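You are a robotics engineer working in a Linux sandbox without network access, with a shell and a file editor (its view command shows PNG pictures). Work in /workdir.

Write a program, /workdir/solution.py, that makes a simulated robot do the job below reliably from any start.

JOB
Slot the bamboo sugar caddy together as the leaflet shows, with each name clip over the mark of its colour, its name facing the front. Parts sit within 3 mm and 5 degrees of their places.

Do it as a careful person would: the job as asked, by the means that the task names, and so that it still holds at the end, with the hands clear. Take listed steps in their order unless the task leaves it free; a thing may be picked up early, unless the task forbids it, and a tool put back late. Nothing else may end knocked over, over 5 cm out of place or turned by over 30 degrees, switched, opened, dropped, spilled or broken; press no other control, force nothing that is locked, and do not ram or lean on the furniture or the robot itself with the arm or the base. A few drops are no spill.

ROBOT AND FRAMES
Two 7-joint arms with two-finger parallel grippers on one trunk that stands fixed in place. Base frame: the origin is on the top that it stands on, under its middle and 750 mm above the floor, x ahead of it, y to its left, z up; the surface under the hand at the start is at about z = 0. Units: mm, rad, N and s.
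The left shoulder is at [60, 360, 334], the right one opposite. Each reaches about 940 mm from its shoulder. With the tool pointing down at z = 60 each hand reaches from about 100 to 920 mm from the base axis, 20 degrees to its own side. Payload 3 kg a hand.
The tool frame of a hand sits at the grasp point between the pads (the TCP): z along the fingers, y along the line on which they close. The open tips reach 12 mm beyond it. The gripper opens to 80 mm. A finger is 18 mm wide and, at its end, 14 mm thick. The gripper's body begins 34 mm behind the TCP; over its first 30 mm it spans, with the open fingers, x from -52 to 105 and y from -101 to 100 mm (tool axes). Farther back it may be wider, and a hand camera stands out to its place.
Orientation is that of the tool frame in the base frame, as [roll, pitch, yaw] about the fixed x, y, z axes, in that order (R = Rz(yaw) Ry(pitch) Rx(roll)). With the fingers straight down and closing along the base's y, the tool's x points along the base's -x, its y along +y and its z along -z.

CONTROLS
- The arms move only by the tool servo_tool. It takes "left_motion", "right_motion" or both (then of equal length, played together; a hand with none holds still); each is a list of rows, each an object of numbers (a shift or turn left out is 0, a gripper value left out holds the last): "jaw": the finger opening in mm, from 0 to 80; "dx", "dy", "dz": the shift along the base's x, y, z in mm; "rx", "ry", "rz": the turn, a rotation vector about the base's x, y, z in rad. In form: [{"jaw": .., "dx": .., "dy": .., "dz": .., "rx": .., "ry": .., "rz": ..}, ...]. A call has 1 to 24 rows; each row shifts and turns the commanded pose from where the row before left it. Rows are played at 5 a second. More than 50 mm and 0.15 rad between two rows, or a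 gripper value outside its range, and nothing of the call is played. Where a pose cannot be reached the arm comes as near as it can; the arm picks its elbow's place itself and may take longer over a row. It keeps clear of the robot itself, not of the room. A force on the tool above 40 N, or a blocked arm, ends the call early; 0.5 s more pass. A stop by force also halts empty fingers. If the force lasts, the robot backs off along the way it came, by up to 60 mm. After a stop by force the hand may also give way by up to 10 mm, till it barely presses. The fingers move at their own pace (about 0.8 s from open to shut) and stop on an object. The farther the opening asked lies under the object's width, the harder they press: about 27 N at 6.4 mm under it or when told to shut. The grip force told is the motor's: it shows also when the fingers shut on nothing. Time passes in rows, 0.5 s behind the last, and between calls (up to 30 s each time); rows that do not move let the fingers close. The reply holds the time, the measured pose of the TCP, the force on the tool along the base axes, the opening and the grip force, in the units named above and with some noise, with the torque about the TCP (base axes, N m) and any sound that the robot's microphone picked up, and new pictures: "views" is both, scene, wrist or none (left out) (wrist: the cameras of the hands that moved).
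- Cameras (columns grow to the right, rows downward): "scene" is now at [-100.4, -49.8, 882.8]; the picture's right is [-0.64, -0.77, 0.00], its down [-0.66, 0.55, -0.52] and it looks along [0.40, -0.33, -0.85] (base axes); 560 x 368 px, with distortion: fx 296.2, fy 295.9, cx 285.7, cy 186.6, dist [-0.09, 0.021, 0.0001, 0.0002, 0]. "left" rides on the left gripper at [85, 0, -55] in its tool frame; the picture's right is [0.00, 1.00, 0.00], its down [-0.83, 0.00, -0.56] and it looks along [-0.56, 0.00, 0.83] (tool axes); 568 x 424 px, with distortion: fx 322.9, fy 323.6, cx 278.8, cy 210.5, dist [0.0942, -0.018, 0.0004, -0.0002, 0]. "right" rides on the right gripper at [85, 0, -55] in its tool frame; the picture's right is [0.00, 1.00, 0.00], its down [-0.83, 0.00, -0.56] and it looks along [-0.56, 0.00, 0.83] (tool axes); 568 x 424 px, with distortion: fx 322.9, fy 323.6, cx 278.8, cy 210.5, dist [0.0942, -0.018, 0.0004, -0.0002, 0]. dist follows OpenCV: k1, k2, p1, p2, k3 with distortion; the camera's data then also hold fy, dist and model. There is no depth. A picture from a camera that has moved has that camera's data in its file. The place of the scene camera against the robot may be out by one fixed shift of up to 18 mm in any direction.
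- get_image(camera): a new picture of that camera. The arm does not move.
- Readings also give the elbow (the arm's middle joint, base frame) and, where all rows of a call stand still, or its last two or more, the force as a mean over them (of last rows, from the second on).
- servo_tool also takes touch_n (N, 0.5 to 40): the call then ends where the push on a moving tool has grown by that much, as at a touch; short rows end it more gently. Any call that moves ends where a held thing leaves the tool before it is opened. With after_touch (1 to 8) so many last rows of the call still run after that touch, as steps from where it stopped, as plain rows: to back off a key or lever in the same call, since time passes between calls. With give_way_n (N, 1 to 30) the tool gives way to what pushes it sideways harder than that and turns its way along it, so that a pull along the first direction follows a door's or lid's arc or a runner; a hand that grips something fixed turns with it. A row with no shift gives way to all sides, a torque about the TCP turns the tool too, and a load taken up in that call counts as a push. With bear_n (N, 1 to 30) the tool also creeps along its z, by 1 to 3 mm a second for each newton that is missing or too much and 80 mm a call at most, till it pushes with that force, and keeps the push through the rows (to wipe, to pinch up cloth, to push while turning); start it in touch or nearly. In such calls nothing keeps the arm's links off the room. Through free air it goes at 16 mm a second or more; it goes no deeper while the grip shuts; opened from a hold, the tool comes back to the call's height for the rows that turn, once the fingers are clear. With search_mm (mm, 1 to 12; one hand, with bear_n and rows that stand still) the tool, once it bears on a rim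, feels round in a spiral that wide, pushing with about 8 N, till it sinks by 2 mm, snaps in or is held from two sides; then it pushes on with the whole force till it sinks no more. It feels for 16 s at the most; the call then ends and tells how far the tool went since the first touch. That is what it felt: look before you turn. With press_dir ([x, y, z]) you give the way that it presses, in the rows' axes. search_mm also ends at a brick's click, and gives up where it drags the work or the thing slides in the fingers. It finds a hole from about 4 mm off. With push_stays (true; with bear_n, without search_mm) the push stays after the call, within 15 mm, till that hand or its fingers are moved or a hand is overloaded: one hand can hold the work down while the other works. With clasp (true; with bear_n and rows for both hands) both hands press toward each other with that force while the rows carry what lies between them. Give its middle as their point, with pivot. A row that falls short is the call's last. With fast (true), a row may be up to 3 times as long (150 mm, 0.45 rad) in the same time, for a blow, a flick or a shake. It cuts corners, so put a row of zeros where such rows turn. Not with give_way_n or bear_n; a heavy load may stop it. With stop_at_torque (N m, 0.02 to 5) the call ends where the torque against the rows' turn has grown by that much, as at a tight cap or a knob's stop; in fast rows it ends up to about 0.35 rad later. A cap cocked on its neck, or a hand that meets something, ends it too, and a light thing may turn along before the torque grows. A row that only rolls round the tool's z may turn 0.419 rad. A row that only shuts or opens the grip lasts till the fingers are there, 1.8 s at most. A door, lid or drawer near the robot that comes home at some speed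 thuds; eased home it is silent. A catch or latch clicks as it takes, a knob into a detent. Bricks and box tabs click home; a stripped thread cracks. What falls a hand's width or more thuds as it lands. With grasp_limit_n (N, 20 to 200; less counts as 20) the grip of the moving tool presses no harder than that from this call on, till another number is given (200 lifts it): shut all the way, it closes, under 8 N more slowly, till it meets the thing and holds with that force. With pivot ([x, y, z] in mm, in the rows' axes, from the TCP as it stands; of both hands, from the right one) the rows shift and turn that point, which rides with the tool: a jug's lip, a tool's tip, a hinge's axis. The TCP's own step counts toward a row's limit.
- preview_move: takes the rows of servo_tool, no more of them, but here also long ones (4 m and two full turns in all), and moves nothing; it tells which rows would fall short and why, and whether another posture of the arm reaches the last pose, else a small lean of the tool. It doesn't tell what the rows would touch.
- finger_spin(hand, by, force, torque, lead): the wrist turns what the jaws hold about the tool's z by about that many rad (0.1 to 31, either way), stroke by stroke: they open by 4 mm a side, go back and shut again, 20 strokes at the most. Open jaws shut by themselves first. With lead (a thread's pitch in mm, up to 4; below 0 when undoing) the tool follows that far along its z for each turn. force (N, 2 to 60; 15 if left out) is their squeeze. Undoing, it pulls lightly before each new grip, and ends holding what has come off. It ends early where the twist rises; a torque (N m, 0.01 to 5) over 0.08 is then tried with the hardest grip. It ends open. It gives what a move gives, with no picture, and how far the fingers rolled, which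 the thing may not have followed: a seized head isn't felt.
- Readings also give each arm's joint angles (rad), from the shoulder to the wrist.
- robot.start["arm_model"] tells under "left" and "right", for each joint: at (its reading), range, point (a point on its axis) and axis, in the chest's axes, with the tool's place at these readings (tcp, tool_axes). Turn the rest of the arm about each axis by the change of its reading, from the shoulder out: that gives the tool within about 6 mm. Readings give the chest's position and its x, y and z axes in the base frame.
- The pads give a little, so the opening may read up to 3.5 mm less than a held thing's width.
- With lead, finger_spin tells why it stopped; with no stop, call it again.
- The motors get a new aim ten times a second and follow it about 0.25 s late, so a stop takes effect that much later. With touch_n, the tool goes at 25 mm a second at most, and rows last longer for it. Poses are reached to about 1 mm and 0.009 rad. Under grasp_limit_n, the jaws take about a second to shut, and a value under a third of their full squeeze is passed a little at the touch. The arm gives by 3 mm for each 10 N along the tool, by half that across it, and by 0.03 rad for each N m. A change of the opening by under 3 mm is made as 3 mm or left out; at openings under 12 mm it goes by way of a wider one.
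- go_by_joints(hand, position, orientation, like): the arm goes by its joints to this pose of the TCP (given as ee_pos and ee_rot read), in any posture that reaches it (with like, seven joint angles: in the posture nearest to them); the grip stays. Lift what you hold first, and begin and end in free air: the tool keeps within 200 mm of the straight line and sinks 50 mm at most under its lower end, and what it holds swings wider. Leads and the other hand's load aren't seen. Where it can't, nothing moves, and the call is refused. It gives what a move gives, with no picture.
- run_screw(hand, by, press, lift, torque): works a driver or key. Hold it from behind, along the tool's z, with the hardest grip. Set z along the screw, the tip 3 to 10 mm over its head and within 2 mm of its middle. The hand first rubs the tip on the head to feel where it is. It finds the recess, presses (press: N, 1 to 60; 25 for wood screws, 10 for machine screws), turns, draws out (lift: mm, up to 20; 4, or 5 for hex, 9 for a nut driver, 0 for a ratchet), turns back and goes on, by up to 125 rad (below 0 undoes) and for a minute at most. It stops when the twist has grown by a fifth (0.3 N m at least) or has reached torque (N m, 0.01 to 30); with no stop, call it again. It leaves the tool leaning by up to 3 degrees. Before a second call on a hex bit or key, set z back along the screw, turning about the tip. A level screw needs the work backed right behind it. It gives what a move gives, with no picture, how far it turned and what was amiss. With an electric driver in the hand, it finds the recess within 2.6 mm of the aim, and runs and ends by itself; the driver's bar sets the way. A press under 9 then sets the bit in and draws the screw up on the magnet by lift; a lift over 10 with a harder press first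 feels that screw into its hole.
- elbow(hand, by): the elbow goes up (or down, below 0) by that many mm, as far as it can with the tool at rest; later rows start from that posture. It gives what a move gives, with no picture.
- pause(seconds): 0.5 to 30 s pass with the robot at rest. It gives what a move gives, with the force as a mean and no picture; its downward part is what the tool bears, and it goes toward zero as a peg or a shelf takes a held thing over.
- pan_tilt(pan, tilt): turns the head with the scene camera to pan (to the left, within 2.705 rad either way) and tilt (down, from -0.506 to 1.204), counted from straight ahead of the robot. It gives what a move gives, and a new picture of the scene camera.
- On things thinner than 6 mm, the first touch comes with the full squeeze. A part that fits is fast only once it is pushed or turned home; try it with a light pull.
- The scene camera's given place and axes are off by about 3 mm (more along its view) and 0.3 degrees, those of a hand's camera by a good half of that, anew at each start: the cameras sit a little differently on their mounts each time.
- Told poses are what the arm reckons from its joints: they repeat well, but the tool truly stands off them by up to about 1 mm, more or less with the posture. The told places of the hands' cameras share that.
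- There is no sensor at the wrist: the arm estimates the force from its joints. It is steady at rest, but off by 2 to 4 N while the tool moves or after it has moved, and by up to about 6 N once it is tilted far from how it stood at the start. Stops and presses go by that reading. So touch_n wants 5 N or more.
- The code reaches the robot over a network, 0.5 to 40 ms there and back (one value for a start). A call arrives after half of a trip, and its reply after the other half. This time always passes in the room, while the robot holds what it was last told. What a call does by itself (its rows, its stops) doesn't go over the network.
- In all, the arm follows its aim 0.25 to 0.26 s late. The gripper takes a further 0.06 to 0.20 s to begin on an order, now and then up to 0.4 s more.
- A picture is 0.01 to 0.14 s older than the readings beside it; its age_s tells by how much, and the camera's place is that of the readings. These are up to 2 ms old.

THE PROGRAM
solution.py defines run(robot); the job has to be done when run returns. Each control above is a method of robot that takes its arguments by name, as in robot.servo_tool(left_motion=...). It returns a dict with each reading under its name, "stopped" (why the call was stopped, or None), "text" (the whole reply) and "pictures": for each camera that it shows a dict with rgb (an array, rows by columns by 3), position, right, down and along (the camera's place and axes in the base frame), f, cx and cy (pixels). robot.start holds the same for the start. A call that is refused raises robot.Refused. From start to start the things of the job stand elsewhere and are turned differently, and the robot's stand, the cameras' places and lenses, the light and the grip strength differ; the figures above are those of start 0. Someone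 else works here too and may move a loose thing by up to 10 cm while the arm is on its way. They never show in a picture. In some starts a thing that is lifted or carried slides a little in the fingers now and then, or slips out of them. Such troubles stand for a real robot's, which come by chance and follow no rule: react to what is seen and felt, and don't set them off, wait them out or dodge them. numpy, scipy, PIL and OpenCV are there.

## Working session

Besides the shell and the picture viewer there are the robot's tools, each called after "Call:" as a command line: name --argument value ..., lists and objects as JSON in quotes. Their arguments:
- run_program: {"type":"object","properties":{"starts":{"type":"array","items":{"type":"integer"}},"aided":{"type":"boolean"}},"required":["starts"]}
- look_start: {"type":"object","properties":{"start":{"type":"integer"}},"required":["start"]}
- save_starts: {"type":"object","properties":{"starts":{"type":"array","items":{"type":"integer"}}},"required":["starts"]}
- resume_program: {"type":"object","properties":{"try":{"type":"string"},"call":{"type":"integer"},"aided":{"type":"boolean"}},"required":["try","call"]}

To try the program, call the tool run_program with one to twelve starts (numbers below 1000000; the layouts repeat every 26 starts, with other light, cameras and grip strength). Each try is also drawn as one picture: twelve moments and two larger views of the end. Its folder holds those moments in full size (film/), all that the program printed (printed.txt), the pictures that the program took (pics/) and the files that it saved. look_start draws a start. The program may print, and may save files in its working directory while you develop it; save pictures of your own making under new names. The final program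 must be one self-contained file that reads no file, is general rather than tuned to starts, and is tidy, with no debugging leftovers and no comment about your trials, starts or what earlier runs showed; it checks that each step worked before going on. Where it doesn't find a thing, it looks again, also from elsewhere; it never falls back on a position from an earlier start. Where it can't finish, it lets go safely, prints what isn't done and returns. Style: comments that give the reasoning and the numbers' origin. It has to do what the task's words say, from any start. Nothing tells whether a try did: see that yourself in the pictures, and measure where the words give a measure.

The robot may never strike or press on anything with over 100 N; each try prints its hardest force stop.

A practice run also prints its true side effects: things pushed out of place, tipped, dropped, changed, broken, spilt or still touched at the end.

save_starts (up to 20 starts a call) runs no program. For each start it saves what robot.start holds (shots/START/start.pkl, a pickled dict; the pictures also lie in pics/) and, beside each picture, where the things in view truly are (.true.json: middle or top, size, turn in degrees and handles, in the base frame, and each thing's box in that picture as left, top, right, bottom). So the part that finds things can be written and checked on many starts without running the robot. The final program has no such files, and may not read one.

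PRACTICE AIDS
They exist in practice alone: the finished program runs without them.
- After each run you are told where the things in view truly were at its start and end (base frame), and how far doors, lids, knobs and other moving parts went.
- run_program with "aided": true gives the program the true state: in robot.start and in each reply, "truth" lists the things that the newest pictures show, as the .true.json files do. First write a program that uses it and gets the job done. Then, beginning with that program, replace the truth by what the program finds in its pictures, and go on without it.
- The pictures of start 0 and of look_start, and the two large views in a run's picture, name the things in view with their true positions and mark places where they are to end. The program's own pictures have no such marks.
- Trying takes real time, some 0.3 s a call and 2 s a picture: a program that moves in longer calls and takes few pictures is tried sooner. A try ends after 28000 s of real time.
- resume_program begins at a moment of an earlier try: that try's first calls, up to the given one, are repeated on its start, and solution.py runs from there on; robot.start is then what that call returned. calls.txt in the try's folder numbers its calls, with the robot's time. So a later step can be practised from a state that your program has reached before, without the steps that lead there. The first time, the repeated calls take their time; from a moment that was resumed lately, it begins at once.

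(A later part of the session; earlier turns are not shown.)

```bash
cd /workdir && cat src/p7_arm.py && sed -n 1,400p src/p8_job.py
```

```text
# ---------------------------------------------------------------- driving the arms

class Trouble(Exception):
    """A step did not work out."""


class Arm:
    """One arm. Rows shift the commanded pose, so that (`aim`) is kept beside the measured one."""

    def __init__(self, robot, side):
        self.robot, self.side = robot, side
        self.mirror = MIRROR if side == "left" else np.eye(4)
        self.hand, self.camera = Thing("hand"), Thing("camera")
        self.read(robot.start)
        self.aim, self.gripped = self.hand.at, self.width   # `gripped`: the opening that the last grip ended with

    def read(self, reply):
        turn = Rotation.from_euler("xyz", reply[f"{self.side}_ee_rot"]).as_matrix()
        self.hand.at = pose(reply[f"{self.side}_ee_pos"], turn)
        self.q = np.array(reply[f"{self.side}_joint angles"], float)
        self.width = reply[f"{self.side}_gripper_width"]
        self.stopped = reply.get("stopped")
        if self.stopped:
            self.aim = self.hand.at

    def play(self, rows, **options):
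        self.read(self.robot.servo_tool(**{f"{self.side}_motion": rows}, **options))

    def move(self, *poses, step=40.0, jaw=None, **options):
        """Goes straight from pose to pose, `step` mm a row. False if something stopped it on the way."""
        rows = []
        for T in poses:
            shift = T[:3, 3] - self.aim[:3, 3]
            turn = Rotation.from_matrix(T[:3, :3] @ self.aim[:3, :3].T).as_rotvec()
            # A turn counts by the way of a point 130 mm out, such as a wall's end.
            count = int(max(norm(shift) / step, norm(turn) / min(step / 130, 0.12))) + 1
            row = dict(zip(("dx", "dy", "dz", "rx", "ry", "rz"), (np.r_[shift, turn] / count).tolist()))
            rows += [row if jaw is None else {**row, "jaw": min(float(jaw), 80)}] * count
            self.aim = T
        # Two still rows let the arm catch up with its aim, so the readings suit a picture.
        rows += [{}] * 2
        for i in range(0, len(rows), 24):
            self.play(rows[i:i + 24], **options)
            if self.stopped:
                return False
        return True

    def swing(self, q, splits=2):
        """Goes by the joints to the posture q. A swing that is refused is tried in halves."""
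        T = self.mirror @ chain(q)[0] @ self.mirror
        try:
            reply = self.robot.go_by_joints(
                hand=self.side, position=T[:3, 3].tolist(), like=q.tolist(),
                orientation=Rotation.from_matrix(T[:3, :3]).as_euler("xyz").tolist())
        except self.robot.Refused as refusal:
            if not splits:
                raise Trouble(f"the arm finds no way: {refusal}") from None
            self.swing((self.q + q) / 2, splits - 1)
            return self.swing(q, splits - 1)
        self.aim = T
        self.read(reply)
        if self.stopped:
            raise Trouble(f"the arm was stopped on its way: {self.stopped}")

    def grip(self, opening):
        self.play([{"jaw": min(float(opening), 80)}, {}, {}])
        self.gripped = self.width

    def rest(self):
        self.read(self.robot.pause(seconds=0.5))

    def fingers(self):
        """The fingers as (shape, pose); the pads give by 0.7 mm each."""
        return [(FINGER, self.hand.T @ flat(0, 0, 0, deg) @ flat(0, self.width / 2 - 0.7)) for deg in (0, 180)]

    def view(self, other=None):
        """A picture of the hand's camera, in which the other arm's hand may stand."""
        blinds = self.fingers() + ([(HAND, other.hand.T), *other.fingers()] if other else [])
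        return View(self.robot.get_image(camera=self.side)["pictures"][self.side], self.camera, blinds)


# ---------------------------------------------------------------- the job

Grip = collections.namedtuple("Grip", "fuss at width")   # `at`: the TCP in the part's frame
Plan = collections.namedtuple("Plan", "cost grip seat short pick place")
Rescue = collections.namedtuple("Rescue", "cost grip roll opening way pick")   # how a fallen part is taken

EYE = np.array([85.0, 0, -55])    # the hand camera in the tool's axes
EYE_DIP = 55.7                    # with the fingers down it looks down by this many degrees
SPREAD = 10                       # the jaws open this much wider than a part

MEETING = (450, 50, 380)          # where a part goes from hand to hand: over the counter, and high above its things
ASIDE = np.array([0, -300.0, 0])  # how far from there the right hand has room to turn; the left one's place is mirrored
BACK = flat(0, 0, -60)            # where a hand waits before it takes a part from the other, in its own axes

TOLERANCE = 3.0                   # the job allows a part to sit this many mm off its place
SEEN = 0.45                       # of the edge points of a thing that is there, more than this lie on edges
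FOUND = 0.55                      # the same for a part that may be anywhere: the best of many poses has more by chance

IN_SLOT = (2, 0.7, 1, 0.01, 0.005, 0.005)      # the play of a part in its holder or seat
STANDING = (2, 0.7, 0.05, 0.01, 1e-4, 0.005)   # the same, with its height taken as known
IN_JAWS = (0.01, 1.5, 0.01, 1e-4, 1e-4, 0.015)  # how the shutting jaws shift and turn it
IN_HAND = (1.5, 1, 2, 0.003, 0.03, 0.01)        # how it may have slid between the pads
ASKEW = (3, 3, 3, 0.03, 0.03, 0.03)             # how far off it may be after a fall or in a makeshift grip


def tint(rgb):
    """A colour's direction away from grey: the same in light and in shade."""
    c = np.log(rgb) - np.log(rgb).mean()
    return c / (norm(c) + 0.1)


def tool_pose(x, z, turn, lean):
    return flat(x, 0, z, turn) @ pose(R=rot(1, math.radians(lean)) @ DOWN)


def camera_pose(target, distance, bearing, dip, roll=0, up=0):
    """The tool's pose that has the target `up` degrees above the middle of its camera's picture."""
    sight = rot(2, math.radians(bearing)) @ rot(1, math.radians(dip))
    R = sight @ rot(0, math.radians(roll)) @ rot(1, math.radians(up - EYE_DIP)) @ DOWN
    return pose(target - distance * sight[:, 0] - R @ EYE, R)


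def face_grips(top, xs, depths, width=PLATE):
    """Grips by the two faces, at xs along the part and with the TCP at the depths under its top.

    Off the middle the part's own weight may turn it between the pads, and a shallow grip forgives
    less sliding, so both count as fuss. A lean about the closing line helps the arm's reach.
    """
    return [Grip((x / 20) ** 2 + 0.5 * (depths[0] - deep) + (lean / 20) ** 2,
                 tool_pose(side * x, top - deep, turn, lean), width)
            for lean in (0, 8, -8, 16, -16, 24, -24, 32, 40) for x in xs for side in ((1, -1) if x else (1,))
            for deep in depths for turn in (0, 180)]


def end_grips(clear):
    """Grips of a clip by its ends, the tips `clear` mm above the rail; a clip stands only 5 mm above it."""
    return [Grip(15 + (lean / 20) ** 2, tool_pose(0, clear + 2.5 * math.tan(math.radians(abs(lean))), turn, lean)
                 @ flat(0, 0, -TIP), 40.0) for lean in (0, 10, -10, 18, -18, 25, -25) for turn in (90, -90)]


def rim_grips(shape):
    """Makeshift grips of a plate by its faces, from every direction that the plate itself leaves open."""
    (x0, _, z0), (x1, _, z1) = shape.bounds + [[8], [-8]]
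    slab, grips = shape.slabs[0], []
    for spot in grid(np.eye(4), np.linspace(x0, x1, 9), [0], np.linspace(z0, z1, int((z1 - z0) / 20) + 3)):
        if slab.hides(np.eye(4), spot + (0, 50, 0), np.array([spot - (0, 50, 0)]))[0]:
            fuss = 10 + (norm(spot - shape.bounds.mean(0)) / 50) ** 2
            grips += [Grip(fuss + short / 2, tool_pose(*spot[::2], turn, lean) @ flat(0, 0, -short), PLATE)
                      for lean in range(0, 360, 20) for turn in (0, 180) for short in (0, 7)]
    return [grip for grip in grips if gap(grip.at, HOUSING, shape.points) > 8]


def cross_grips(spans, leans=(0, 10, 20, 30), turns=(0, 180)):
    """Makeshift grips of a plate that lies flat, from either face, across the spans (x, z, width).

    The tips reach the plate's middle plane. Leaning, they hold it only with their corners, which let it swing.
    """
    return [Grip(12 + (x / 50) ** 2 + (lean / 15) ** 2 * (1 + abs(x) / 30),
                 pose((x, 0, z), rot(0, side * math.pi / 2)) @ tool_pose(0, 0, turn, way * lean)
                 @ flat(9 * math.tan(math.radians(way * lean)), 0, -TIP), width)
            for x, z, width in spans for lean in leans for way in ((1, -1) if lean else (1,))
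            for side in (1, -1) for turn in turns]


def wall_grips(height):
    """Across a wall between its slots or, if the jaws are too narrow for that, with a tip's corner in a slot."""
    if height < 80:
        return cross_grips([(side * x, height / 2, height) for x in (29, 87, 104) for side in (1, -1)])
    return cross_grips([(0, 0.75 * height, height / 2)], [45])


def fin_grips():
    """Across a fin's middle or low step or, where the hand has room only along the fin, across a tab."""
    return (cross_grips([(0, 37.5, 75), (82, 25, 50)])
            + cross_grips([(x, -11, 30) for x in (-42, 42)], (0, 10), (90, -90)))


class Part(Thing):
    """A part of the kit. It first meets the caddy `entry` above its seat; from `drop` above
    the seat down it is guided so well that it may be let go and slides home by its weight."""

    def __init__(self, name, shape, holder, home, grips, across, entry, drop, seats=()):
        super().__init__(name, shape, holder, home)
        self.holder, self.home = holder, home
        self.grips, self.entry, self.drop, self.seats = grips, entry, drop, seats
        self.makeshifts = across + rim_grips(shape) if across else []
        self.bounds = shape.bounds
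        self.rim = grid(np.eye(4), np.linspace(*self.bounds[:, 0], 9), [0], self.bounds[:, 2])
        self.grip = None       # the grip with which it was last taken to be fitted
        self.awkward = False   # whether it is held with a makeshift grip
        self.fallen = None     # where (x, y) it was missed, or last seen after that fall
        self.views = []        # the pictures in which it was seen there

    def righting(self, grip, roll):
        """The tool's poses for a grip of the leaning part, before and after it is rolled up about its lowest edge."""
        points = apply(self.T, self.shape.points)
        foot, spot = points[points[:, 2].argmin()], (self.T @ grip.at)[:3, 3]
        after = nudge(np.r_[foot, roll * self.T[:3, 0]]) @ pose(-foot) @ self.T @ grip.at
        # Before, the plate passes midway between the tips. That keeps the upper finger off what it leans on.
        spot[:2] += (after[:2, 3] - spot[:2]) * TIP / max(spot[2] - foot[2], TIP)
        return pose(spot, after[:3, :3]), after


class Moved(Trouble):
    """The base, a holder or the rail is not where it was."""

    def __init__(self, stand):
        super().__init__(f"the {stand.name} is not where it was")
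        self.stand = stand


class Unreachable(Trouble):
    """No posture of the arm will do."""


class Lost(Exception):
    """A step cannot be done, and trying again would not help."""


class Job:
    def __init__(self, robot):
        self.robot, self.scene = robot, Scene()
        self.arm, self.lookout = Arm(robot, "right"), Arm(robot, "left")
        self.base = Thing("caddy base", base_shape())
        self.fin_holder = Thing("fin holder", Shape(block(150, 190, 18)))
        self.wall_holder = Thing("wall holder", Shape(block(270, 274, 18)))
        self.rail = Thing("clip rail", Shape(block(270, 40, 7), Slab(box(-135, 135, 7, 40), PLATE)))
        # Homes are the holders' slots, measured like the shapes. A fin first meets the caddy with its tabs,
        # a wall and the sign at the top of the sides there, and a clip with its long leg.
        self.fins = [Part(f"fin {i + 1}", fin_shape(), self.fin_holder, flat(0, y, 18), face_grips(75, [0], [8]),
                          fin_grips(), entry=11, drop=4, seats=[flat(0, place, FLOOR)])
                     for i, (y, place) in enumerate(zip((65, 0, -65), FIN_PLACES[::-1]))]
        self.walls = [Part(f"{name} cross wall", wall_shape(height), self.wall_holder, flat(x, 0, 5, 90),
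                           face_grips(height, [0, 29, 43, 72, 87], [8, 3]), wall_grips(height),
                           entry, drop, seats=[flat(place, 0, FLOOR, deg) for deg in (90, -90)])
                      for name, height, entry, drop, x, place in (("high", 100, 135, 40, -115, -82),
                                                                  ("middle", 75, 78, 32, -35, 0),
                                                                  ("low", 50, 50, 28, 115, 82))]
        self.sign = Part("header sign", sign_shape(), self.wall_holder, flat(45, 0, 5, 90),
                         face_grips(54, [0, 30, 60, 85], [10, 3]),
                         cross_grips([(x, 27, 54) for x in range(-100, 101, 25)]),
                         entry=34, drop=8, seats=[flat(-82, 0, 117, deg) for deg in (90, -90)])
        self.clips = [Part("name clip", clip_shape(), self.rail, flat(x, 0, 40),
                           face_grips(5, [0], [8, 4, 0], 11.5) + end_grips(0.7), [], entry=24, drop=10)
                      for x in (-105, -35, 35, 105)]
        self.parts = [*self.fins, *self.walls, self.sign, *self.clips]
        self.vouched = []     # stands that were thought to have moved in this step, but had not
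        self.posted = False   # whether the left camera stands over the work
        self.rear = -140.0    # the elbow keeps ahead of this x: behind the robot are a wall and a window
        self.vantages = itertools.cycle([(0, 0), (50, 70), (-40, -60)])   # a failed survey is redone from elsewhere

    # ------------------------------------------------------------ getting about

    def obstacles(self, but=None):
        """Points on all that stands on the board: the upper edges, and a curtain down from them."""
        edges = [placed(t.shape.edges, t.T) for t in self.scene.things
                 if t is not but and t.on not in (self.arm.hand, self.lookout.hand)]
        tops = [rows[rows[:, 2:, 2].max(1) > 0.3, 0] for rows in edges]
        if not tops:
            return np.array([[0.0, 0, 0]])
        points = np.concatenate([np.concatenate(tops) - (0, 0, down) for down in range(0, 180, 8)])
        return points[points[:, 2] > 0]

    def load(self, arm=None):
        return next((p for p in self.parts if p.on is (arm or self.arm).hand), None)

    def feel(self):
        """Makes sure that the fingers still have their part, if any, between them."""
        for arm in (self.arm, self.lookout):
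            part = self.load(arm)
            if part and arm.width < arm.gripped / 2:
                part.fallen = apply(part.T, part.bounds.mean(0))[:2]
                part.on, part.at, part.sure, part.awkward = part.holder, part.home, False, False
                raise Trouble("it has slipped from the fingers")

    def bulk(self):
        return Bulk(self.arm.width, self.load())

    def rise(self):
        """Lifts the right hand till it and its load are 25 mm above the highest thing on the board."""
        lack = self.obstacles()[:, 2].max() + 25 - apply(self.arm.aim, self.bulk().points)[:, 2].min()
        through = lack < 3 or self.arm.move(raised(self.arm.aim, lack), step=30)
        self.feel()
        if not through:
            raise Trouble("the hand was stopped on its way up")

    def make_way(self):
        """Moves the left hand up and over to its own side, out of the right arm's way."""
        T, self.posted = self.lookout.aim, False
        if T[1, 3] < 250:
            up = pose((*T[:2, 3], max(T[2, 3], 370)), T[:3, :3])
            self.lookout.move(up, pose((540, 260, 370), T[:3, :3]))
        if self.lookout.hand.T[1, 3] < 150:
            raise Trouble("the left hand cannot make way")

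    def travel(self, q):
        self.make_way()
        for stop in route(self.arm.q, q, self.bulk(), self.obstacles()[::3], self.rear):
            self.arm.swing(stop)
        self.arm.rest()

    def look(self, target, distance, dips, bearings, sights=None):
        """A picture of the target from the easiest of the given directions (degrees), earlier ones preferred.

        Above all, nothing should hide the points `sights`.
        """
        points, options = self.obstacles()[::3], []
        for (i, dip), (j, bearing), back in itertools.product(enumerate(dips), enumerate(bearings), (0, 100)):
            T = camera_pose(target, distance + back, bearing, dip)
            Q = postures(T)
            if len(Q) and self.bulk().gap(T, points) > 35:
                cost = strain(Q, self.rear) + 0.2 * norm(Q - self.arm.q, axis=1)
                hidden = 0 if sights is None else self.scene.hidden(apply(T, EYE), sights)
                options.append((cost.min() + i + 0.3 * j + back / 12 + 100 * hidden, Q[cost.argmin()]))
        if not options:
            raise Unreachable("there is no place to look from")
        self.travel(min(options, key=lambda o: o[0])[1])
        return self.arm.view()

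    def look_down(self, x, y):
        return self.look((x, y, 0), 430, (88, 78, 68), (0, 90, -90, 45, -45, 135, -135))

    def look_at_front(self, sights=None):
        bearings = heading(self.base.T) + 180 + np.array([0, 15, -15, 30, -30, 50, -50])
        return self.look(apply(self.base.T, np.array([FRONT, 0, 30])), 275, (54, 61, 68, 75), bearings, sights)

    def post_lookout(self, T):
        """Brings the left camera to where it sees the caddy and the face of a part at T.

        The hand that holds a plate sees it edge on, and so cannot tell how it has slid between the pads.
        """
        target, busy, options = self.base.T[:3, 3] + (0, 0, 130), skeleton(self.arm.q), []
        for bearing, distance, roll in itertools.product(range(205, 270, 15), (470, 550), (0, 30, 60, 90)):
            Q = postures(MIRROR @ camera_pose(target, distance, bearing, 29, roll, 8) @ MIRROR)
            if len(Q):
                cost = strain(Q, self.rear) + 0.2 * norm(Q - self.lookout.q, axis=1)
                q = Q[cost.argmin()]
                room = norm(skeleton(q)[:, None] * (1, -1, 1) - busy, axis=2).min() - 140
                askew = math.cos(math.radians(bearing - heading(T)))
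                if room > 40:
                    options.append((cost.min() + 10 * askew ** 2 + distance / 50 + (max(90 - room, 0) / 15) ** 2, q))
        if options:
            self.lookout.swing(min(options, key=lambda o: o[0])[1])
            self.lookout.rest()
            self.posted = True

    # ------------------------------------------------------------ finding

    def survey(self):
        """Finds base, holders and rail in the right arm's work area, and trues the camera on them."""
        # Three pictures cover the area. A fourth, from farther out, shows what stands close behind the caddy.
        dx, dy = next(self.vantages)
        views = [self.look_down(x + dx, y + dy) for x, y in ((360, -190), (360, -460), (360, -730), (520, -460))]
        stands = (self.base, self.wall_holder, self.fin_holder, self.rail)
        self.scene.things, self.arm.camera.at = [], np.eye(4)
        for stand in stands:
            self.scene.things += [stand] + [p for p in self.parts if p.on is stand]
            self.scene.search(views, stand, (380, -460), (250, 500))
        # The walls and the sign share one holder; their heights and lengths tell which stands in which slot.
        plates = [*self.walls, self.sign]
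        self.scene.choose(views, plates, itertools.permutations(plate.home for plate in plates))
        for plate in plates:
            plate.home = plate.at
        # The holders stand on a board at the counter's front edge, 580 mm from its back.
        self.rear = (self.fin_holder.T[0, 3] + self.wall_holder.T[0, 3]) / 2 - 555
        # The close looks come from the other side, so the camera's error shifts things the other way in them.
        first = [stand.at for stand in stands]
        names, front = self.read_names(), self.look_at_front()
        self.follow(self.base, front, trued=False)
        for stand, at in zip(stands, first):
            halfway = at @ nudge(apart(at, stand.at) / 2)
            stand.at = raised(halfway, BOARD - halfway[2, 3])
        free = {**{stand: ON_BOARD for stand in stands}, self.arm.camera: MOUNT}
        self.scene.fit([*views, names, front], free, (8, 6, 4, 3, 2, 2))
        for seen, stand in [([names], self.rail), ([front], self.base), *[(views, stand) for stand in stands]]:
            if self.scene.share(seen, stand) < SEEN:
                raise Trouble(f"the pictures disagree about the {stand.name}")

    def patch(self, view, points):
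        """The colours of the points."""
        if view.open_to(points, self.scene.bodies()).mean() < 0.9:
            raise Trouble("a clip or a mark is out of sight")
        return view.sample(view.rgb, view.project(points)[None])[0] + 1

    def read_names(self):
        """Reads each clip's colour, and turns its frame so that the lettered face is at -y."""
        side = -1 if apply(inv(self.rail.T), self.base.T[:3, 3])[1] > 0 else 1
        bearing = heading(self.rail.T) - 90 * side
        view = self.look(apply(self.rail.T, np.array([0, 0, 35])), 270, (50, 58), bearing + np.array([0, 20, -20]))
        self.follow(self.rail, view, trued=False)
        for clip in self.clips:
            x = clip.at[0, 3]
            face = self.patch(view, grid(self.rail.T @ flat(x, 0, 40), range(-16, 17), [6 * side], range(-13, 1)))
            clip.colour = np.median(self.patch(view, grid(clip.T, range(-14, 15, 2), (-2, 0, 2), [5.2])), 0)
            # White letters make a part of the face much paler than the rest of it.
            pale = face.min(1) / face.max(1)
            lettered = np.percentile(pale, 92) - np.percentile(pale, 25) > 0.1
            clip.at = clip.home = flat(x, 0, 40, 0 if lettered == (side < 0) else 180)
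        return view

    def read_marks(self):
        """Gives each clip its seat: over the mark whose colour is most like its own."""
        def spots():
            return [grid(self.base.T, [FRONT + 0.5], range(y - 9, y + 10, 2), (6.5, 8, 9.5)) for y in BAYS]

        view = self.look_at_front(np.concatenate(spots()))
        self.follow(self.base, view)
        marks = [np.median(self.patch(view, points), 0) for points in spots()]
        unlike = np.array([[norm(tint(c.colour) - tint(m)) for m in marks] for c in self.clips])
        order = min(itertools.permutations(range(4)), key=lambda o: unlike[range(4), o].sum())
        for clip, i in zip(self.clips, order):
            clip.seats = [flat(82, BAYS[i], FLOOR + 50, 90)]

    def follow(self, stand, view, trued=True):
        """Brings the place of the base, a holder or the rail up to date; raises Moved if it has left it."""
        if self.scene.support([view], self.scene.riders(stand))[1] < 60:
            return   # too few of its edge points are in sight to tell anything
        # Till the camera is trued, its error may show a thing some 15 mm off from one side to the other.
        before, spans, slack = (stand.at, NUDGED, 6) if trued else (stand.at, (17, 17, 7, 0, 0, 0), 22)
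        self.scene.snap([view], stand, spans)
        self.scene.fit([view], {stand: NEARBY})
        if norm(apart(before, stand.at)[:2]) > slack or self.scene.agreement([view], stand) < 0.35:
            stand.at = before
            if stand not in self.vouched:
                raise Moved(stand)

    def refind(self, stand):
        """Looks for a stand within 160 mm of its last place, from above and then from either side."""
        before, views = stand.at, []
        for aside in (0, 120, -120):
            views.append(self.look_down(before[0, 3], before[1, 3] + aside))
            self.scene.search(views, stand, before[:2, 3], (160, 160))
            if norm(apart(before, stand.at) / (4, 4, 4, 1, 1, 0.03)) < 1:
                # It has not moved: the picture that said so was too dark, and will be so again on the next try.
                return self.vouched.append(stand)
            if self.scene.share(views, stand) > SEEN:
                return
            stand.at = before
        raise Trouble(f"the {stand.name} is not to be found")

    def spot(self, part, views):
        """Measures a part that has dropped to the pose it is given, or has stuck up to 30 mm above that."""
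        at = part.at
        share = self.scene.track(views, part, IN_SLOT, (0, 10, 20, 30))
        part.sure = share > SEEN
        if part not in self.clips and self.off(part) < TOLERANCE:
            part.at = at   # its slots place a plate better than the pictures do
        return share

    def seek(self, part):
        """Looks whether a part is in its seat or in its holder; if need be, once more from higher up."""
        for dips in ((55, 65, 75), (80, 88)):
            finds = []
            for stand, at in ((self.base, part.seats[0]), (part.holder, part.home)):
                part.on, part.at, part.sure = stand, at, False
                view = self.look(part.T[:3, 3], 330, dips, heading(part.T) + np.array([90, -90, 60, -60, 120, -120]))
                self.follow(stand, view)
                if stand is self.rail:   # a clip may stand anywhere on it that the others leave free
                    ways = [way for way in np.arange(-120, 121, 2) - at[0, 3]
                            if all(abs(way - other) > 38 for other in self.neighbours(part))]
                    self.scene.choose([view], [part], [[flat(way, 0) @ at] for way in ways])
                finds.append((self.spot(part, [view]), stand, part.at))
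                part.sure = False
            # An empty seat has edges much like the part's, so the better of the two matches counts.
            share, part.on, part.at = max(finds, key=lambda find: find[0])
            part.sure = share > FOUND
            if part.sure:
                break
        # A part that has fallen onto its holder may stand beside its slot, and still match it in good part.
        if not part.sure or (part.fallen is not None and self.off(part) >= TOLERANCE):
            self.hunt(part)

    def hunt(self, part):
        """Looks from all round for a part that has fallen: where it was last, then by its holder and the caddy."""
        finds = []
        for middle in [m for m in (part.fallen, part.holder.T[:2, 3], self.base.T[:2, 3]) if m is not None]:
            part.on, part.at, views = part.holder, part.home, []
            for bearing in range(0, 360, 90):
```

```bash
cd /workdir && sed -n 400,928p src/p8_job.py | cut -c1-200 | head -290
```

```text
            for bearing in range(0, 360, 90):
                with contextlib.suppress(Unreachable):
                    views.append(self.look((*middle, 30), 280 + part.bounds[1, 0], (65, 73),
                                           bearing + np.array([0, 25, -25])))
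            part.hand_over(None)
            self.scene.hunt(views, part, middle, 130 + part.bounds[1, 0])
            finds.append((self.scene.share(views, part), part.at, views))
            if finds[-1][0] > FOUND + 0.1:   # so clear a match is not bettered elsewhere
                break
        share, part.at, part.views = max(finds, key=lambda find: find[0])
        if share < FOUND:
            part.on, part.at = part.holder, part.home
            raise Lost(f"the {part.name} is nowhere to be seen")
        part.sure, part.fallen = True, apply(part.T, part.bounds.mean(0))[:2]
        part.hand_over(self.base)   # it may have fallen right into its seat
        if self.off(part) >= TOLERANCE:
            part.hand_over(None)

    def neighbours(self, clip):
        """How far along the rail the other clips stand from this one."""
        return [c.at[0, 3] - clip.at[0, 3] for c in self.clips if c.on is self.rail and c is not clip]

    def off(self, part):
        """By how many mm the part's corners at most stand off their places in the caddy.

        Slots and sides leave a plate less play along itself than a picture can tell, so that counts for clips only.
        """
        if part.on is not self.base or not part.sure:
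            return math.inf
        rim, counts = part.rim, (part in self.clips, 1, 1)
        return min(norm((apply(inv(seat) @ part.at, rim) - rim) * counts, axis=1).max() for seat in part.seats)

    # ------------------------------------------------------------ planning a part's way

    def landing(self, part, T, grip, points, drop=0):
        """Cost, top posture and release height for the hand that holds the part at T."""
        tool = T @ grip.at
        # The part travels 25 mm above the highest thing on the board.
        rise = points[:, 2].max() + 25 - T[2, 3] - part.bounds[0, 2]
        cost, q = column(tool, (0, 0, rise), self.rear, apply(inv(grip.at), part.rim))
        best = (math.inf, 0)
        if cost < 40:
            near = points[(norm(points[:, :2] - tool[:2, 3], axis=1) < 200) & (points[:, 2] > tool[2, 3] - 45)]
            near = np.concatenate([near, points[:1]])
            for short in range(0, drop + 1, 2):
                body, tips = (gap(raised(tool, short), b, near) for b in (HOUSING, finger_boxes(grip.width + SPREAD)))
                if body > 2.5 and tips > 0.4:
                    best = min(best, ((max(6 - body, 0) / 2) ** 2 + max(2.5 - tips, 0) ** 2 + short / 25, short))
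                if body > 6 and tips > 2.5:
                    break
        return cost + best[0], q, best[1]

    def plan(self, part, home=None):
        """The grip and the seat with which the part is taken and put in with the least strain.

        With `home`, it goes to that pose in its holder instead. Where there is no way, the grip is None.
        """
        stand, seats, drop = (self.base, part.seats, part.drop) if home is None else (part.holder, [home], 0)
        points, held = self.obstacles(but=part), part is self.load()
        best = Plan(40, *[None] * 5)
        for grip in [Grip(0, inv(part.at), self.arm.width)] if held else sorted(part.grips, key=lambda g: g.fuss):
            if grip.fuss >= best.cost or (not held and gap(grip.at, HOUSING, part.shape.points) < 6):
                continue
            cost, pick, _ = (0, self.arm.q, 0) if held else self.landing(part, part.T, grip, points)
            for seat in seats:
                if grip.fuss + cost < best.cost:
                    more, place, short = self.landing(part, stand.T @ seat, grip, points, drop)
                    if more < math.inf:
                        total = grip.fuss + cost + more + 0.1 * norm(place - pick)
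                        best = min(best, Plan(total, grip, seat, short, pick, place), key=lambda p: p.cost)
        return best

    # ------------------------------------------------------------ handling a part

    def straddle(self, part, grip, q):
        """Brings the open fingers down on either side of a standing part, from the posture q above it."""
        arm = self.arm
        self.travel(q)
        self.follow(part.on, arm.view())
        if not arm.move(raised(part.T @ grip.at, 45), jaw=grip.width + SPREAD):
            raise Trouble("the hand was stopped above it")
        view = arm.view()
        self.follow(part.on, view)
        # Edge on, a plate's height shows only in its width, and the dark slot under it adds to that.
        self.scene.fit([view], {part: STANDING}, (6, 4))
        part.sure = self.scene.track([view], part, STANDING, (0,), spans=(4, 0, 0, 0, 0, 0)) > SEEN
        if not part.sure:
            raise Trouble("it does not stand where it did")
        arm.move(part.T @ grip.at, step=5, touch_n=7)
        if (arm.hand.T - part.T @ grip.at)[2, 3] > 2:
            raise Trouble("the fingers met something")

    def rearrange(self, clip):
        """Makes a clip easier to fit: pushes it to an end of the rail, turns it round on it, or both.

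        With the caddy close to the rail, the hand has room across the rail only beyond the caddy's corner,
        and only leaning away from it. That lean may be just the wrong one for the clip's seat.
        """
        here, others, about, offers = clip.at, self.neighbours(clip), flat(0, 0, 0, 180), []
        for way in (0, -115 - here[0, 3], 115 - here[0, 3]):
            if way == 0 or not any(min(way, 0) - 45 < other < max(way, 0) + 45 for other in others):
                clip.at, toll = flat(way, 0) @ here, 3 if way else 0
                offers.append((toll + self.plan(clip).cost, way, False))
                toll += 3 + self.plan(clip, clip.at @ about).cost
                clip.at = clip.at @ about
                offers.append((toll + self.plan(clip).cost, way, True))
        clip.at = here
        _, way, turn = min(offers)
        if way:
            self.shunt(clip, way)
        if turn and (plan := self.plan(clip, clip.at @ about)).grip:
            self.pick(clip, plan)
            clip.home = plan.seat
            self.put_back(clip)

    def shunt(self, clip, way):
        """Pushes a clip that many mm along the rail."""
        arm, points, pushes = self.arm, self.obstacles(but=clip), []
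        for grip in end_grips(1.8):   # a tip that rubs on the rail would drag it along
            stops = [self.landing(clip, self.rail.T @ flat(x, 0) @ clip.at, grip, points)
                     for x in np.linspace(0, way, 5)]
            pushes.append((grip.fuss + max(stop[0] for stop in stops), grip, stops[0][1]))
        cost, grip, q = min(pushes, key=lambda p: p[0])
        if cost == math.inf:
            return
        self.straddle(clip, grip, q)
        # One open finger does the pushing, once it has closed the gap of half the spread.
        along, play, begin = self.rail.T[:3, 0] * np.sign(way), SPREAD / 2, arm.hand.T[:3, 3]
        arm.move(pose(along * (abs(way) + play)) @ arm.aim, step=5, touch_n=7)
        gone = max((arm.hand.T[:3, 3] - begin) @ along - play, 0)
        clip.at = clip.home = flat(gone * np.sign(way), 0) @ clip.at
        arm.move(pose(-play * along) @ arm.aim)
        self.rise()

    def pick(self, part, plan):
        """Grips a part and lifts it. If it slides on the way out of its slot, it is set back and let go."""
        arm = self.arm
        self.straddle(part, plan.grip, plan.pick)
        part.grip = plan.grip
        arm.grip(0)
        stood, low, width = (part.on, part.at), arm.aim, arm.width
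        if abs(width - plan.grip.width) < 2.5:
            part.hand_over(arm.hand)
            self.scene.fit([arm.view()], {part: IN_JAWS}, (14, 9, 6, 4, 3))
            # The opening is steady to 0.1 mm, and pads that hold only by their ends give more than that.
            if arm.move(raised(low, 28), step=7) and arm.width > width - 0.15:
                return self.rise()
            if arm.width > 2:
                arm.move(low, step=4, touch_n=6)
                if (arm.hand.T - low)[2, 3] < 3:   # had it slid, it would have touched down sooner
                    return self.rise()
        arm.grip(plan.grip.width + SPREAD)
        part.on, part.at = stood
        raise Trouble("it slips from the fingers")

    def side_views(self):
        """The left camera's picture, trued on the caddy, so that what it shows is measured against that."""
        if not self.posted:
            return []
        view, caddy = self.lookout.view(self.arm), self.scene.riders(self.base)
        self.scene.snap([view], self.lookout.camera, (0, 0, 0, 0.012, 0.012, 0), caddy)
        self.scene.fit([view], {self.lookout.camera: MOUNT}, things=caddy)
        return [view]

    def gauge(self, part):
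        """Measures how the held part hangs over the caddy."""
        self.feel()
        own = self.arm.view()
        self.follow(self.base, own)
        self.scene.fit([own], {part: IN_JAWS}, (9, 6, 4))
        self.scene.track([own, *self.side_views()], part, IN_HAND, (0, -10, -20))

    def sink(self, part, T, step=2.5):
        """Lowers the held part to the pose T, and returns by how much it falls short.

        A brush with a bevel ends a move too, so it goes on for as long as it gets deeper by more than
        the arm gives.
        """
        while True:
            before = part.T[2, 3]
            through = self.arm.move(T @ inv(part.at), step=step, touch_n=15)
            self.feel()
            height = part.T[2, 3]
            if through or height - T[2, 3] < 2.5 or before - height < 2.5:
                return height - T[2, 3]

    def enter(self, part, plan, aside):
        """Feeds the held part into its slots, `aside` off its middle; False if it has caught."""
        arm = self.arm

        def above(height, along=0.0, slant=0.0):
            return self.base.T @ plan.seat @ pose((along + aside, 0, height), rot(1, slant))

        # A wall has about a millimetre of play between the sides. If an end lands on one, the wall turns
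        # between the pads and wedges. So it goes in on a slant, one end 8 mm ahead of the other, each
        # kept 1.2 mm towards the middle as it passes the side's top.
        shy, slant = (1.2, 0.035) if part in self.walls else (0, 0)
        # The high wall stands in line with the sign's slots, so its ends meet the sides at their roots.
        gate = SIGN_ROOT - FLOOR if part is self.walls[0] else part.entry
        if not arm.move(above(part.entry + 10, -shy, slant) @ inv(part.at), step=25):
            raise Trouble("it was stopped above the caddy")
        self.gauge(part)
        arm.move(above(part.entry + 7, -shy, slant) @ inv(part.at), step=5)
        for height, along, tilt in ((-1, -shy, slant), (-1, shy, slant), (-6, shy, 0), (-8, 0, 0)):
            if self.sink(part, above(gate + height, along, tilt)) > 3:
                return False
        if part not in self.clips:
            before = part.at
            self.scene.track(self.side_views(), part, IN_HAND, (0,))
            if abs(apart(before, part.at)[4]) * part.bounds[1, 0] > 3:
                return False
            part.at = before
        # If the hand has room to go all the way, it aims 2 mm past the seat; the arm's give takes that up with 7 N.
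        depth = plan.short or -2
        return depth + self.sink(part, above(depth), step=4) < part.drop + 3

    def insert(self, part, plan):
        arm = self.arm
        self.travel(plan.place)
        self.post_lookout(self.base.T @ plan.seat)
        self.gauge(part)
        for aside in (0, 0, 1, -1):
            if self.enter(part, plan, aside):
                return self.release(part, self.base, plan.seat)
            arm.move(raised(arm.aim, (self.base.T @ plan.seat)[2, 3] + part.entry + 20 - part.T[2, 3]), step=8)
            self.gauge(part)
        raise Trouble("it does not go in")

    def release(self, part, stand, at):
        self.arm.grip(self.arm.width + SPREAD)
        part.on, part.at = stand, at
        self.arm.move(raised(self.arm.aim, 40), step=15)

    def check(self, part):
        """Looks whether a part that was let go has slid home."""
        own, part.sure = self.arm.view(), False
        self.follow(self.base, own)
        self.spot(part, [own, *self.side_views()])
        self.rise()
        if self.off(part) >= TOLERANCE:
            part.sure = False   # so it gets a second look, from elsewhere, before it is taken out again
            raise Trouble("it is not seen to slide home")

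    def put_back(self, part):
        """Sets the held part into its holder."""
        plan = self.plan(part, part.home)
        if not plan.grip:
            raise Trouble("there is no way back to its holder")
        self.travel(plan.place)
        self.follow(part.holder, self.arm.view())
        self.arm.move(raised(part.holder.T @ part.home, 45) @ inv(part.at), step=25)
        view = self.arm.view()
        self.follow(part.holder, view)
        self.scene.track([view], part, IN_HAND, (0, -10))
        if self.sink(part, part.holder.T @ part.home, step=4) > 6:
            raise Trouble("it does not go back into its holder")
        self.release(part, part.holder, part.home)
        self.rise()

    def let_go(self):
        """Frees the hands after a step has failed: a part goes back, or else is set down where it hangs."""
        part = self.load()
        if part and not part.awkward:
            with contextlib.suppress(Lost):
                self.insist(self.put_back, part, tries=3)
        for arm in (self.arm, self.lookout):
            if part := self.load(arm):
                arm.move(raised(arm.aim, -part.T[2, 3] - 100), step=5, touch_n=7)
                arm.grip(arm.width + SPREAD)
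                part.hand_over(None)
                arm.move(raised(arm.aim @ BACK, 60), step=15)

    # ------------------------------------------------------------ a part that has fallen

    @staticmethod
    def go_betweens(part, grip):
        """The left hand's grips that leave room for the right one, both with that grip and with the one for fitting."""
        hand, grips = Bulk(PLATE + SPREAD), [g for g in part.makeshifts if g.width == PLATE]
        for right in (grip, part.grip):
            points = apply(right.at, Bulk(right.width + SPREAD).points)
            # The hands point 70 degrees apart or more, so that each arm can come from its own side.
            grips = [g for g in grips if g.at[:3, 2] @ right.at[:3, 2] < 0.35 and hand.gap(g.at, points) > 6]
        return grips

    def surroundings(self, part):
        """Points on the things near a fallen part, points that fill the holders, and a height that clears them all."""
        others = self.obstacles(but=part)
        solid = [apply(stand.T, filled(stand.shape.bounds[None])) for stand in (self.fin_holder, self.wall_holder)]
        near = [points[norm(points[:, :2] - part.fallen, axis=1) < 350] for points in (others, np.concatenate(solid))]
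        return *near, self.obstacles()[:, 2].max() + 25
```

```bash
cd /workdir && sed -n 690,928p src/p8_job.py
```

```text
    def plan_fetch(self, part):
        """The easiest way to take a fallen part; where there is none, its grip is None."""
        (others, solid, top), own = self.surroundings(part), apply(part.T, part.shape.points)
        floor, best = own[:, 2].min(), Rescue(40, *[None] * 5)
        # A plate that leans by up to 45 degrees may also be taken between level jaws, which first push it upright.
        lean = math.atan(-part.T[2, 1] / part.T[2, 2])
        for roll, grip in itertools.product((0, lean), sorted(part.grips + part.makeshifts, key=lambda g: g.fuss)):
            fuss = grip.fuss + 10 * abs(roll)
            if fuss >= best.cost or (roll and (grip.width > PLATE or abs(roll) > math.pi / 4)):
                continue
            (tool, upright), opening = part.righting(grip, roll), grip.width + SPREAD + 2 * TIP * abs(math.tan(roll))
            if tool[2, 2] > -0.2 or gap(tool, HOUSING, own) < 6:
                continue
            # The fingers slide along the faces that they are to grip, as straight from above as these allow.
            way = np.array([0, 0, 1]) - tool[2, 1] * tool[:3, 1] - 0.2 * tool[:3, 2]
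            way /= norm(way)
            above, hand = pose(45 * way) @ tool, Bulk(min(opening, 80))
            body, tips = (apply(tool, points)[:, 2].min() for points in (filled(HOUSING), hand.points))
            if body < BOARD + 4 or tips < floor - 1 or gap(tool, HOUSING, np.concatenate([others, solid])) < 4:
                continue
            # The shut fingers would meet whatever else stands between the open ones.
            room = min(hand.gap(tool, others), hand.gap(upright, others), Bulk(grip.width).gap(tool, others))
            if room < 0.5 or hand.gap(above, np.concatenate([others, own])) < 3 or (roll and hand.gap(tool, own) < 1):
                continue
            load = apply(inv(grip.at), part.rim)
            (down, q), (up, _) = (column(T, (0, 0, top - floor), self.rear, load) for T in (above, upright))
            cost, usual = fuss + max(down, up) + max(2.5 - room, 0), any(grip is g for g in part.grips)
            if cost < min(best.cost, fuss + 15) and (usual or self.go_betweens(part, grip)):
                best = Rescue(cost, grip, roll, opening, way, q)
        return best

    def make_room(self, part):
        """Takes away the plate that stands nearest to a fallen one, if that is what keeps the hand from it.

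        A fin goes to its seat, for the fins' order is free. Any other goes to a free slot of its holder.
        """
        def room(thing):
            return gap(thing.T, thing.shape.bounds[None], apply(part.T, part.shape.points))

        mates = [p for p in self.parts if p.holder is part.holder and p not in self.clips]
        other = min((p for p in mates if p.on is p.holder), key=room, default=None)
        if other in self.fins:
            if room(other) < 104 and room(self.base) > 0:   # the hand reaches 104 mm to either side
                return self.insist(self.fit_in, other)
        elif other:
            for gone in [p for p in mates if p.on is not p.holder]:
                # The sign is too long for a wall's slot, and stands over it on the holder's top.
                home = other.at = raised(gone.home, 13 if other is self.sign else 0)
                helps, other.at = room(other) > 15 and self.plan_fetch(part).grip, other.home
                if helps and (plan := self.plan(other, home)).grip:
                    self.pick(other, plan)
                    gone.home, other.home = other.home, home
                    return self.insist(self.put_back, other)
        raise Lost(f"the hand cannot get at the {part.name} where it has fallen")

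    def fetch(self, part):
        """Picks up a part from where it has fallen."""
        arm, (_, grip, roll, opening, way, q), part.sure = self.arm, self.plan_fetch(part), False
        if not grip:
            self.make_room(part)
            raise Trouble("it lay where the hand had no room")
        self.travel(q)
        if arm.move(pose(45 * way) @ part.righting(grip, roll)[0], step=25, jaw=opening):
            self.scene.fit([*part.views, arm.view()], {part: ASKEW}, (7, 5, 3, 2))
            tool, upright = part.righting(grip, roll)
            arm.move(pose(20 * way) @ tool, tool, step=5, touch_n=7)
            if (arm.hand.T - tool)[:3, 3] @ way < 2:
                if grip.width > 20:   # across the part, the tips go on down to what it lies on
                    arm.move(pose(-5 * way) @ tool, step=1.5, touch_n=5)
                elif roll:
                    arm.move(upright, step=4, touch_n=5)
                arm.grip(0)
                if abs(arm.width - grip.width) < 2.5:
                    part.at = upright @ inv(grip.at)
                    part.hand_over(arm.hand)
                    part.sure, part.fallen, part.awkward = True, None, all(grip is not g for g in part.grips)
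                    arm.move(raised(arm.aim, 28), step=7)
                    return self.rise()
                arm.grip(opening)
            arm.move(pose(45 * way) @ arm.aim, step=10)
        for grips in (part.grips, part.makeshifts):
            grips[:] = [g._replace(fuss=g.fuss + 5) if g is grip else g for g in grips]
        raise Trouble("the fingers get no hold of it")

    def plan_meeting(self, part, giver, taker, grips):
        """The part's pose at the meeting, the taker's grip, and the posture aside from which either arm comes."""
        def way_in(arm, tool):
            # Each hand points toward the other's side, so that the arms keep to their own, and stays high up.
            T = arm.mirror @ tool @ arm.mirror
            if T[1, 2] < 0.25 or apply(tool, Bulk(80).points)[:, 2].min() < 220:
                return math.inf, None
            return column(T, ASIDE, self.rear, apply(arm.mirror @ inv(tool) @ at, part.rim))

        def parts_freely(leaving, tool, staying, other):
            """Whether the hand at `tool`, opened, can back off and move aside from the other one and the part."""
            points = np.concatenate([apply(other, Bulk(staying).points), apply(at, part.shape.points)])
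            hand, aside = Bulk(80 if leaving > 20 else 30), np.sign(-tool[1, 2]) * np.array([0, 1, 0])
            return all(hand.gap(pose(s * aside) @ tool @ BACK, points) > 15 for s in range(0, 400, 25))

        hold, meetings, options = inv(part.at), [], []
        for R in Rotation.random(400, 0).as_matrix():
            at = pose(MEETING - R @ part.bounds.mean(0), R)
            meetings.append((*way_in(giver, at @ hold), at))
        for cost, q, at in sorted(meetings, key=lambda m: m[0])[:60]:
            for grip in sorted(grips, key=lambda g: g.fuss)[:30]:
                more, q_taker = way_in(taker, at @ grip.at @ BACK)
                options.append((grip.fuss + cost + more, cost + more, at, grip, q, q_taker))
        for _, cost, at, grip, q, q_taker in sorted(options, key=lambda o: o[0]):
            if (cost < 20 and parts_freely(grip.width, at @ grip.at, giver.width, at @ hold)
                    and parts_freely(giver.width, at @ hold, grip.width, at @ grip.at)):
                return at, grip, {giver: q, taker: q_taker}
        raise Lost(f"the hands cannot pass the {part.name} between them")

    def pass_on(self, part, giver, taker, grips):
        """Passes a part from one hand to the other. Each turns on its own side and then comes straight across."""
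        at, grip, aside = self.plan_meeting(part, giver, taker, grips)
        self.travel(aside[self.arm])
        self.lookout.swing(aside[self.lookout])
        try:
            giver.move(at @ inv(part.at))
            taker.move(at @ grip.at @ BACK, jaw=grip.width + 2 * SPREAD)
            self.feel()
            self.scene.fit([taker.view(giver)], {part: IN_JAWS}, (14, 9, 6, 4, 3))
            tool = part.T @ grip.at
            taker.move(tool @ flat(0, 0, -35), tool, step=5, touch_n=7)
            if norm(apart(tool, taker.hand.T)[:3]) < 3:
                taker.grip(0)
                if abs(taker.width - grip.width) < 2.5:
                    part.on, part.at = taker.hand, inv(grip.at)
            empty = giver if part.on is taker.hand else taker
            empty.grip(empty.width + 2 * SPREAD)
            empty.move(empty.aim @ BACK, step=10)
        finally:
            for arm in (giver, taker):
                arm.move(pose(apply(arm.mirror, ASIDE)) @ arm.aim)
        self.feel()
        if part.on is not taker.hand:
            raise Trouble("the other hand gets no hold of it")

    def regrip(self, part):
        """Trades a makeshift grip for the one that suits the part's seat, by way of the left hand."""
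        if part is self.load():
            self.pass_on(part, self.arm, self.lookout, self.go_betweens(part, Grip(0, inv(part.at), self.arm.width)))
        self.pass_on(part, self.lookout, self.arm, [part.grip])
        part.awkward = False

    # ------------------------------------------------------------ the whole job

    def insist(self, step, *arguments, tries=7):
        """Takes a step till it works out. Between the tries it finds again what someone has moved."""
        trouble, self.vouched = None, []
        for _ in range(tries):
            try:
                if trouble:
                    self.rise()
                if isinstance(trouble, Moved):
                    self.refind(trouble.stand)
                return step(*arguments)
            except Trouble as new:
                trouble = new
        raise Lost(trouble)

    def fit_in(self, part, within=TOLERANCE):
        """Brings a part into its seat, from wherever it is, unless it is within so many mm of it."""
        if not part.sure:
            (self.seek if part.on else self.hunt)(part)
        if self.off(part) < within:
            return
        if part.on is None:
            self.fetch(part)
        if part.awkward:
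            self.regrip(part)
        if part is self.load() and not self.plan(part).grip:
            self.put_back(part)
        plan = self.plan(part)
        if part.on is self.rail and plan.cost > 8:
            self.rearrange(part)
            plan = self.plan(part)
        if not plan.grip:
            raise Lost("the hand cannot reach it or its place")
        if part is not self.load():
            try:
                self.pick(part, plan)
            except Moved:
                raise
            except Trouble:
                # It may now sit askew on an end of its slot, so it is measured anew, and other grips get a chance.
                part.sure = False
                part.grips = [g._replace(fuss=g.fuss + 2) if g is plan.grip else g for g in part.grips]
                raise
        self.insert(part, plan)
        self.check(part)

    def inspect(self, clips):
        """Measures the clips from the front, where a shift along the wall shows best."""
        view = self.look_at_front()
        self.follow(self.base, view)
        for clip in clips:
            clip.sure = self.scene.track([view], clip, IN_SLOT, (0,)) > SEEN

    def attempt(self, part, within=TOLERANCE):
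        """Fits a part that others need not wait for. If that cannot be done, it frees the hands and says so."""
        try:
            self.insist(self.fit_in, part, within)
        except Lost as reason:
            print(f"The {part.name} is left out for now: {reason}")
            self.let_go()
            self.rise()
            return False
        return True

    def work(self):
        self.insist(self.survey)
        # The leaflet's order. Each plate slots over those before it, so the job ends with one that fails.
        for part in [*self.fins, *self.walls, self.sign]:
            self.insist(self.fit_in, part)
        self.insist(self.read_marks)
        # The caddy's high back is what stands in the hand's way, so the clip farthest from it goes first.
        back = apply(self.base.T, np.array([-FRONT, 0, 0]))
        clips = sorted(self.clips, key=lambda c: -norm(c.T[:3, 3] - back))
        # Nothing stops a clip along its wall, so one that is seen to be 2 mm off is set again.
        for _ in range(3):
            clips = [clip for clip in clips if self.attempt(clip, 2)]
            self.insist(self.inspect, clips)
            if all(self.off(clip) < 2 for clip in clips):
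                return


def run(robot):
    job = Job(robot)
    try:
        job.work()
    except (Trouble, Lost, robot.Refused) as reason:
        print(f"The job is broken off: {reason}")
        job.let_go()
        job.arm.move(raised(job.arm.aim, 50))
    undone = [part.name for part in job.parts if job.off(part) >= TOLERANCE]
    print(f"Not in place: {', '.join(undone)}." if undone else "All parts were seen in their places.")
```

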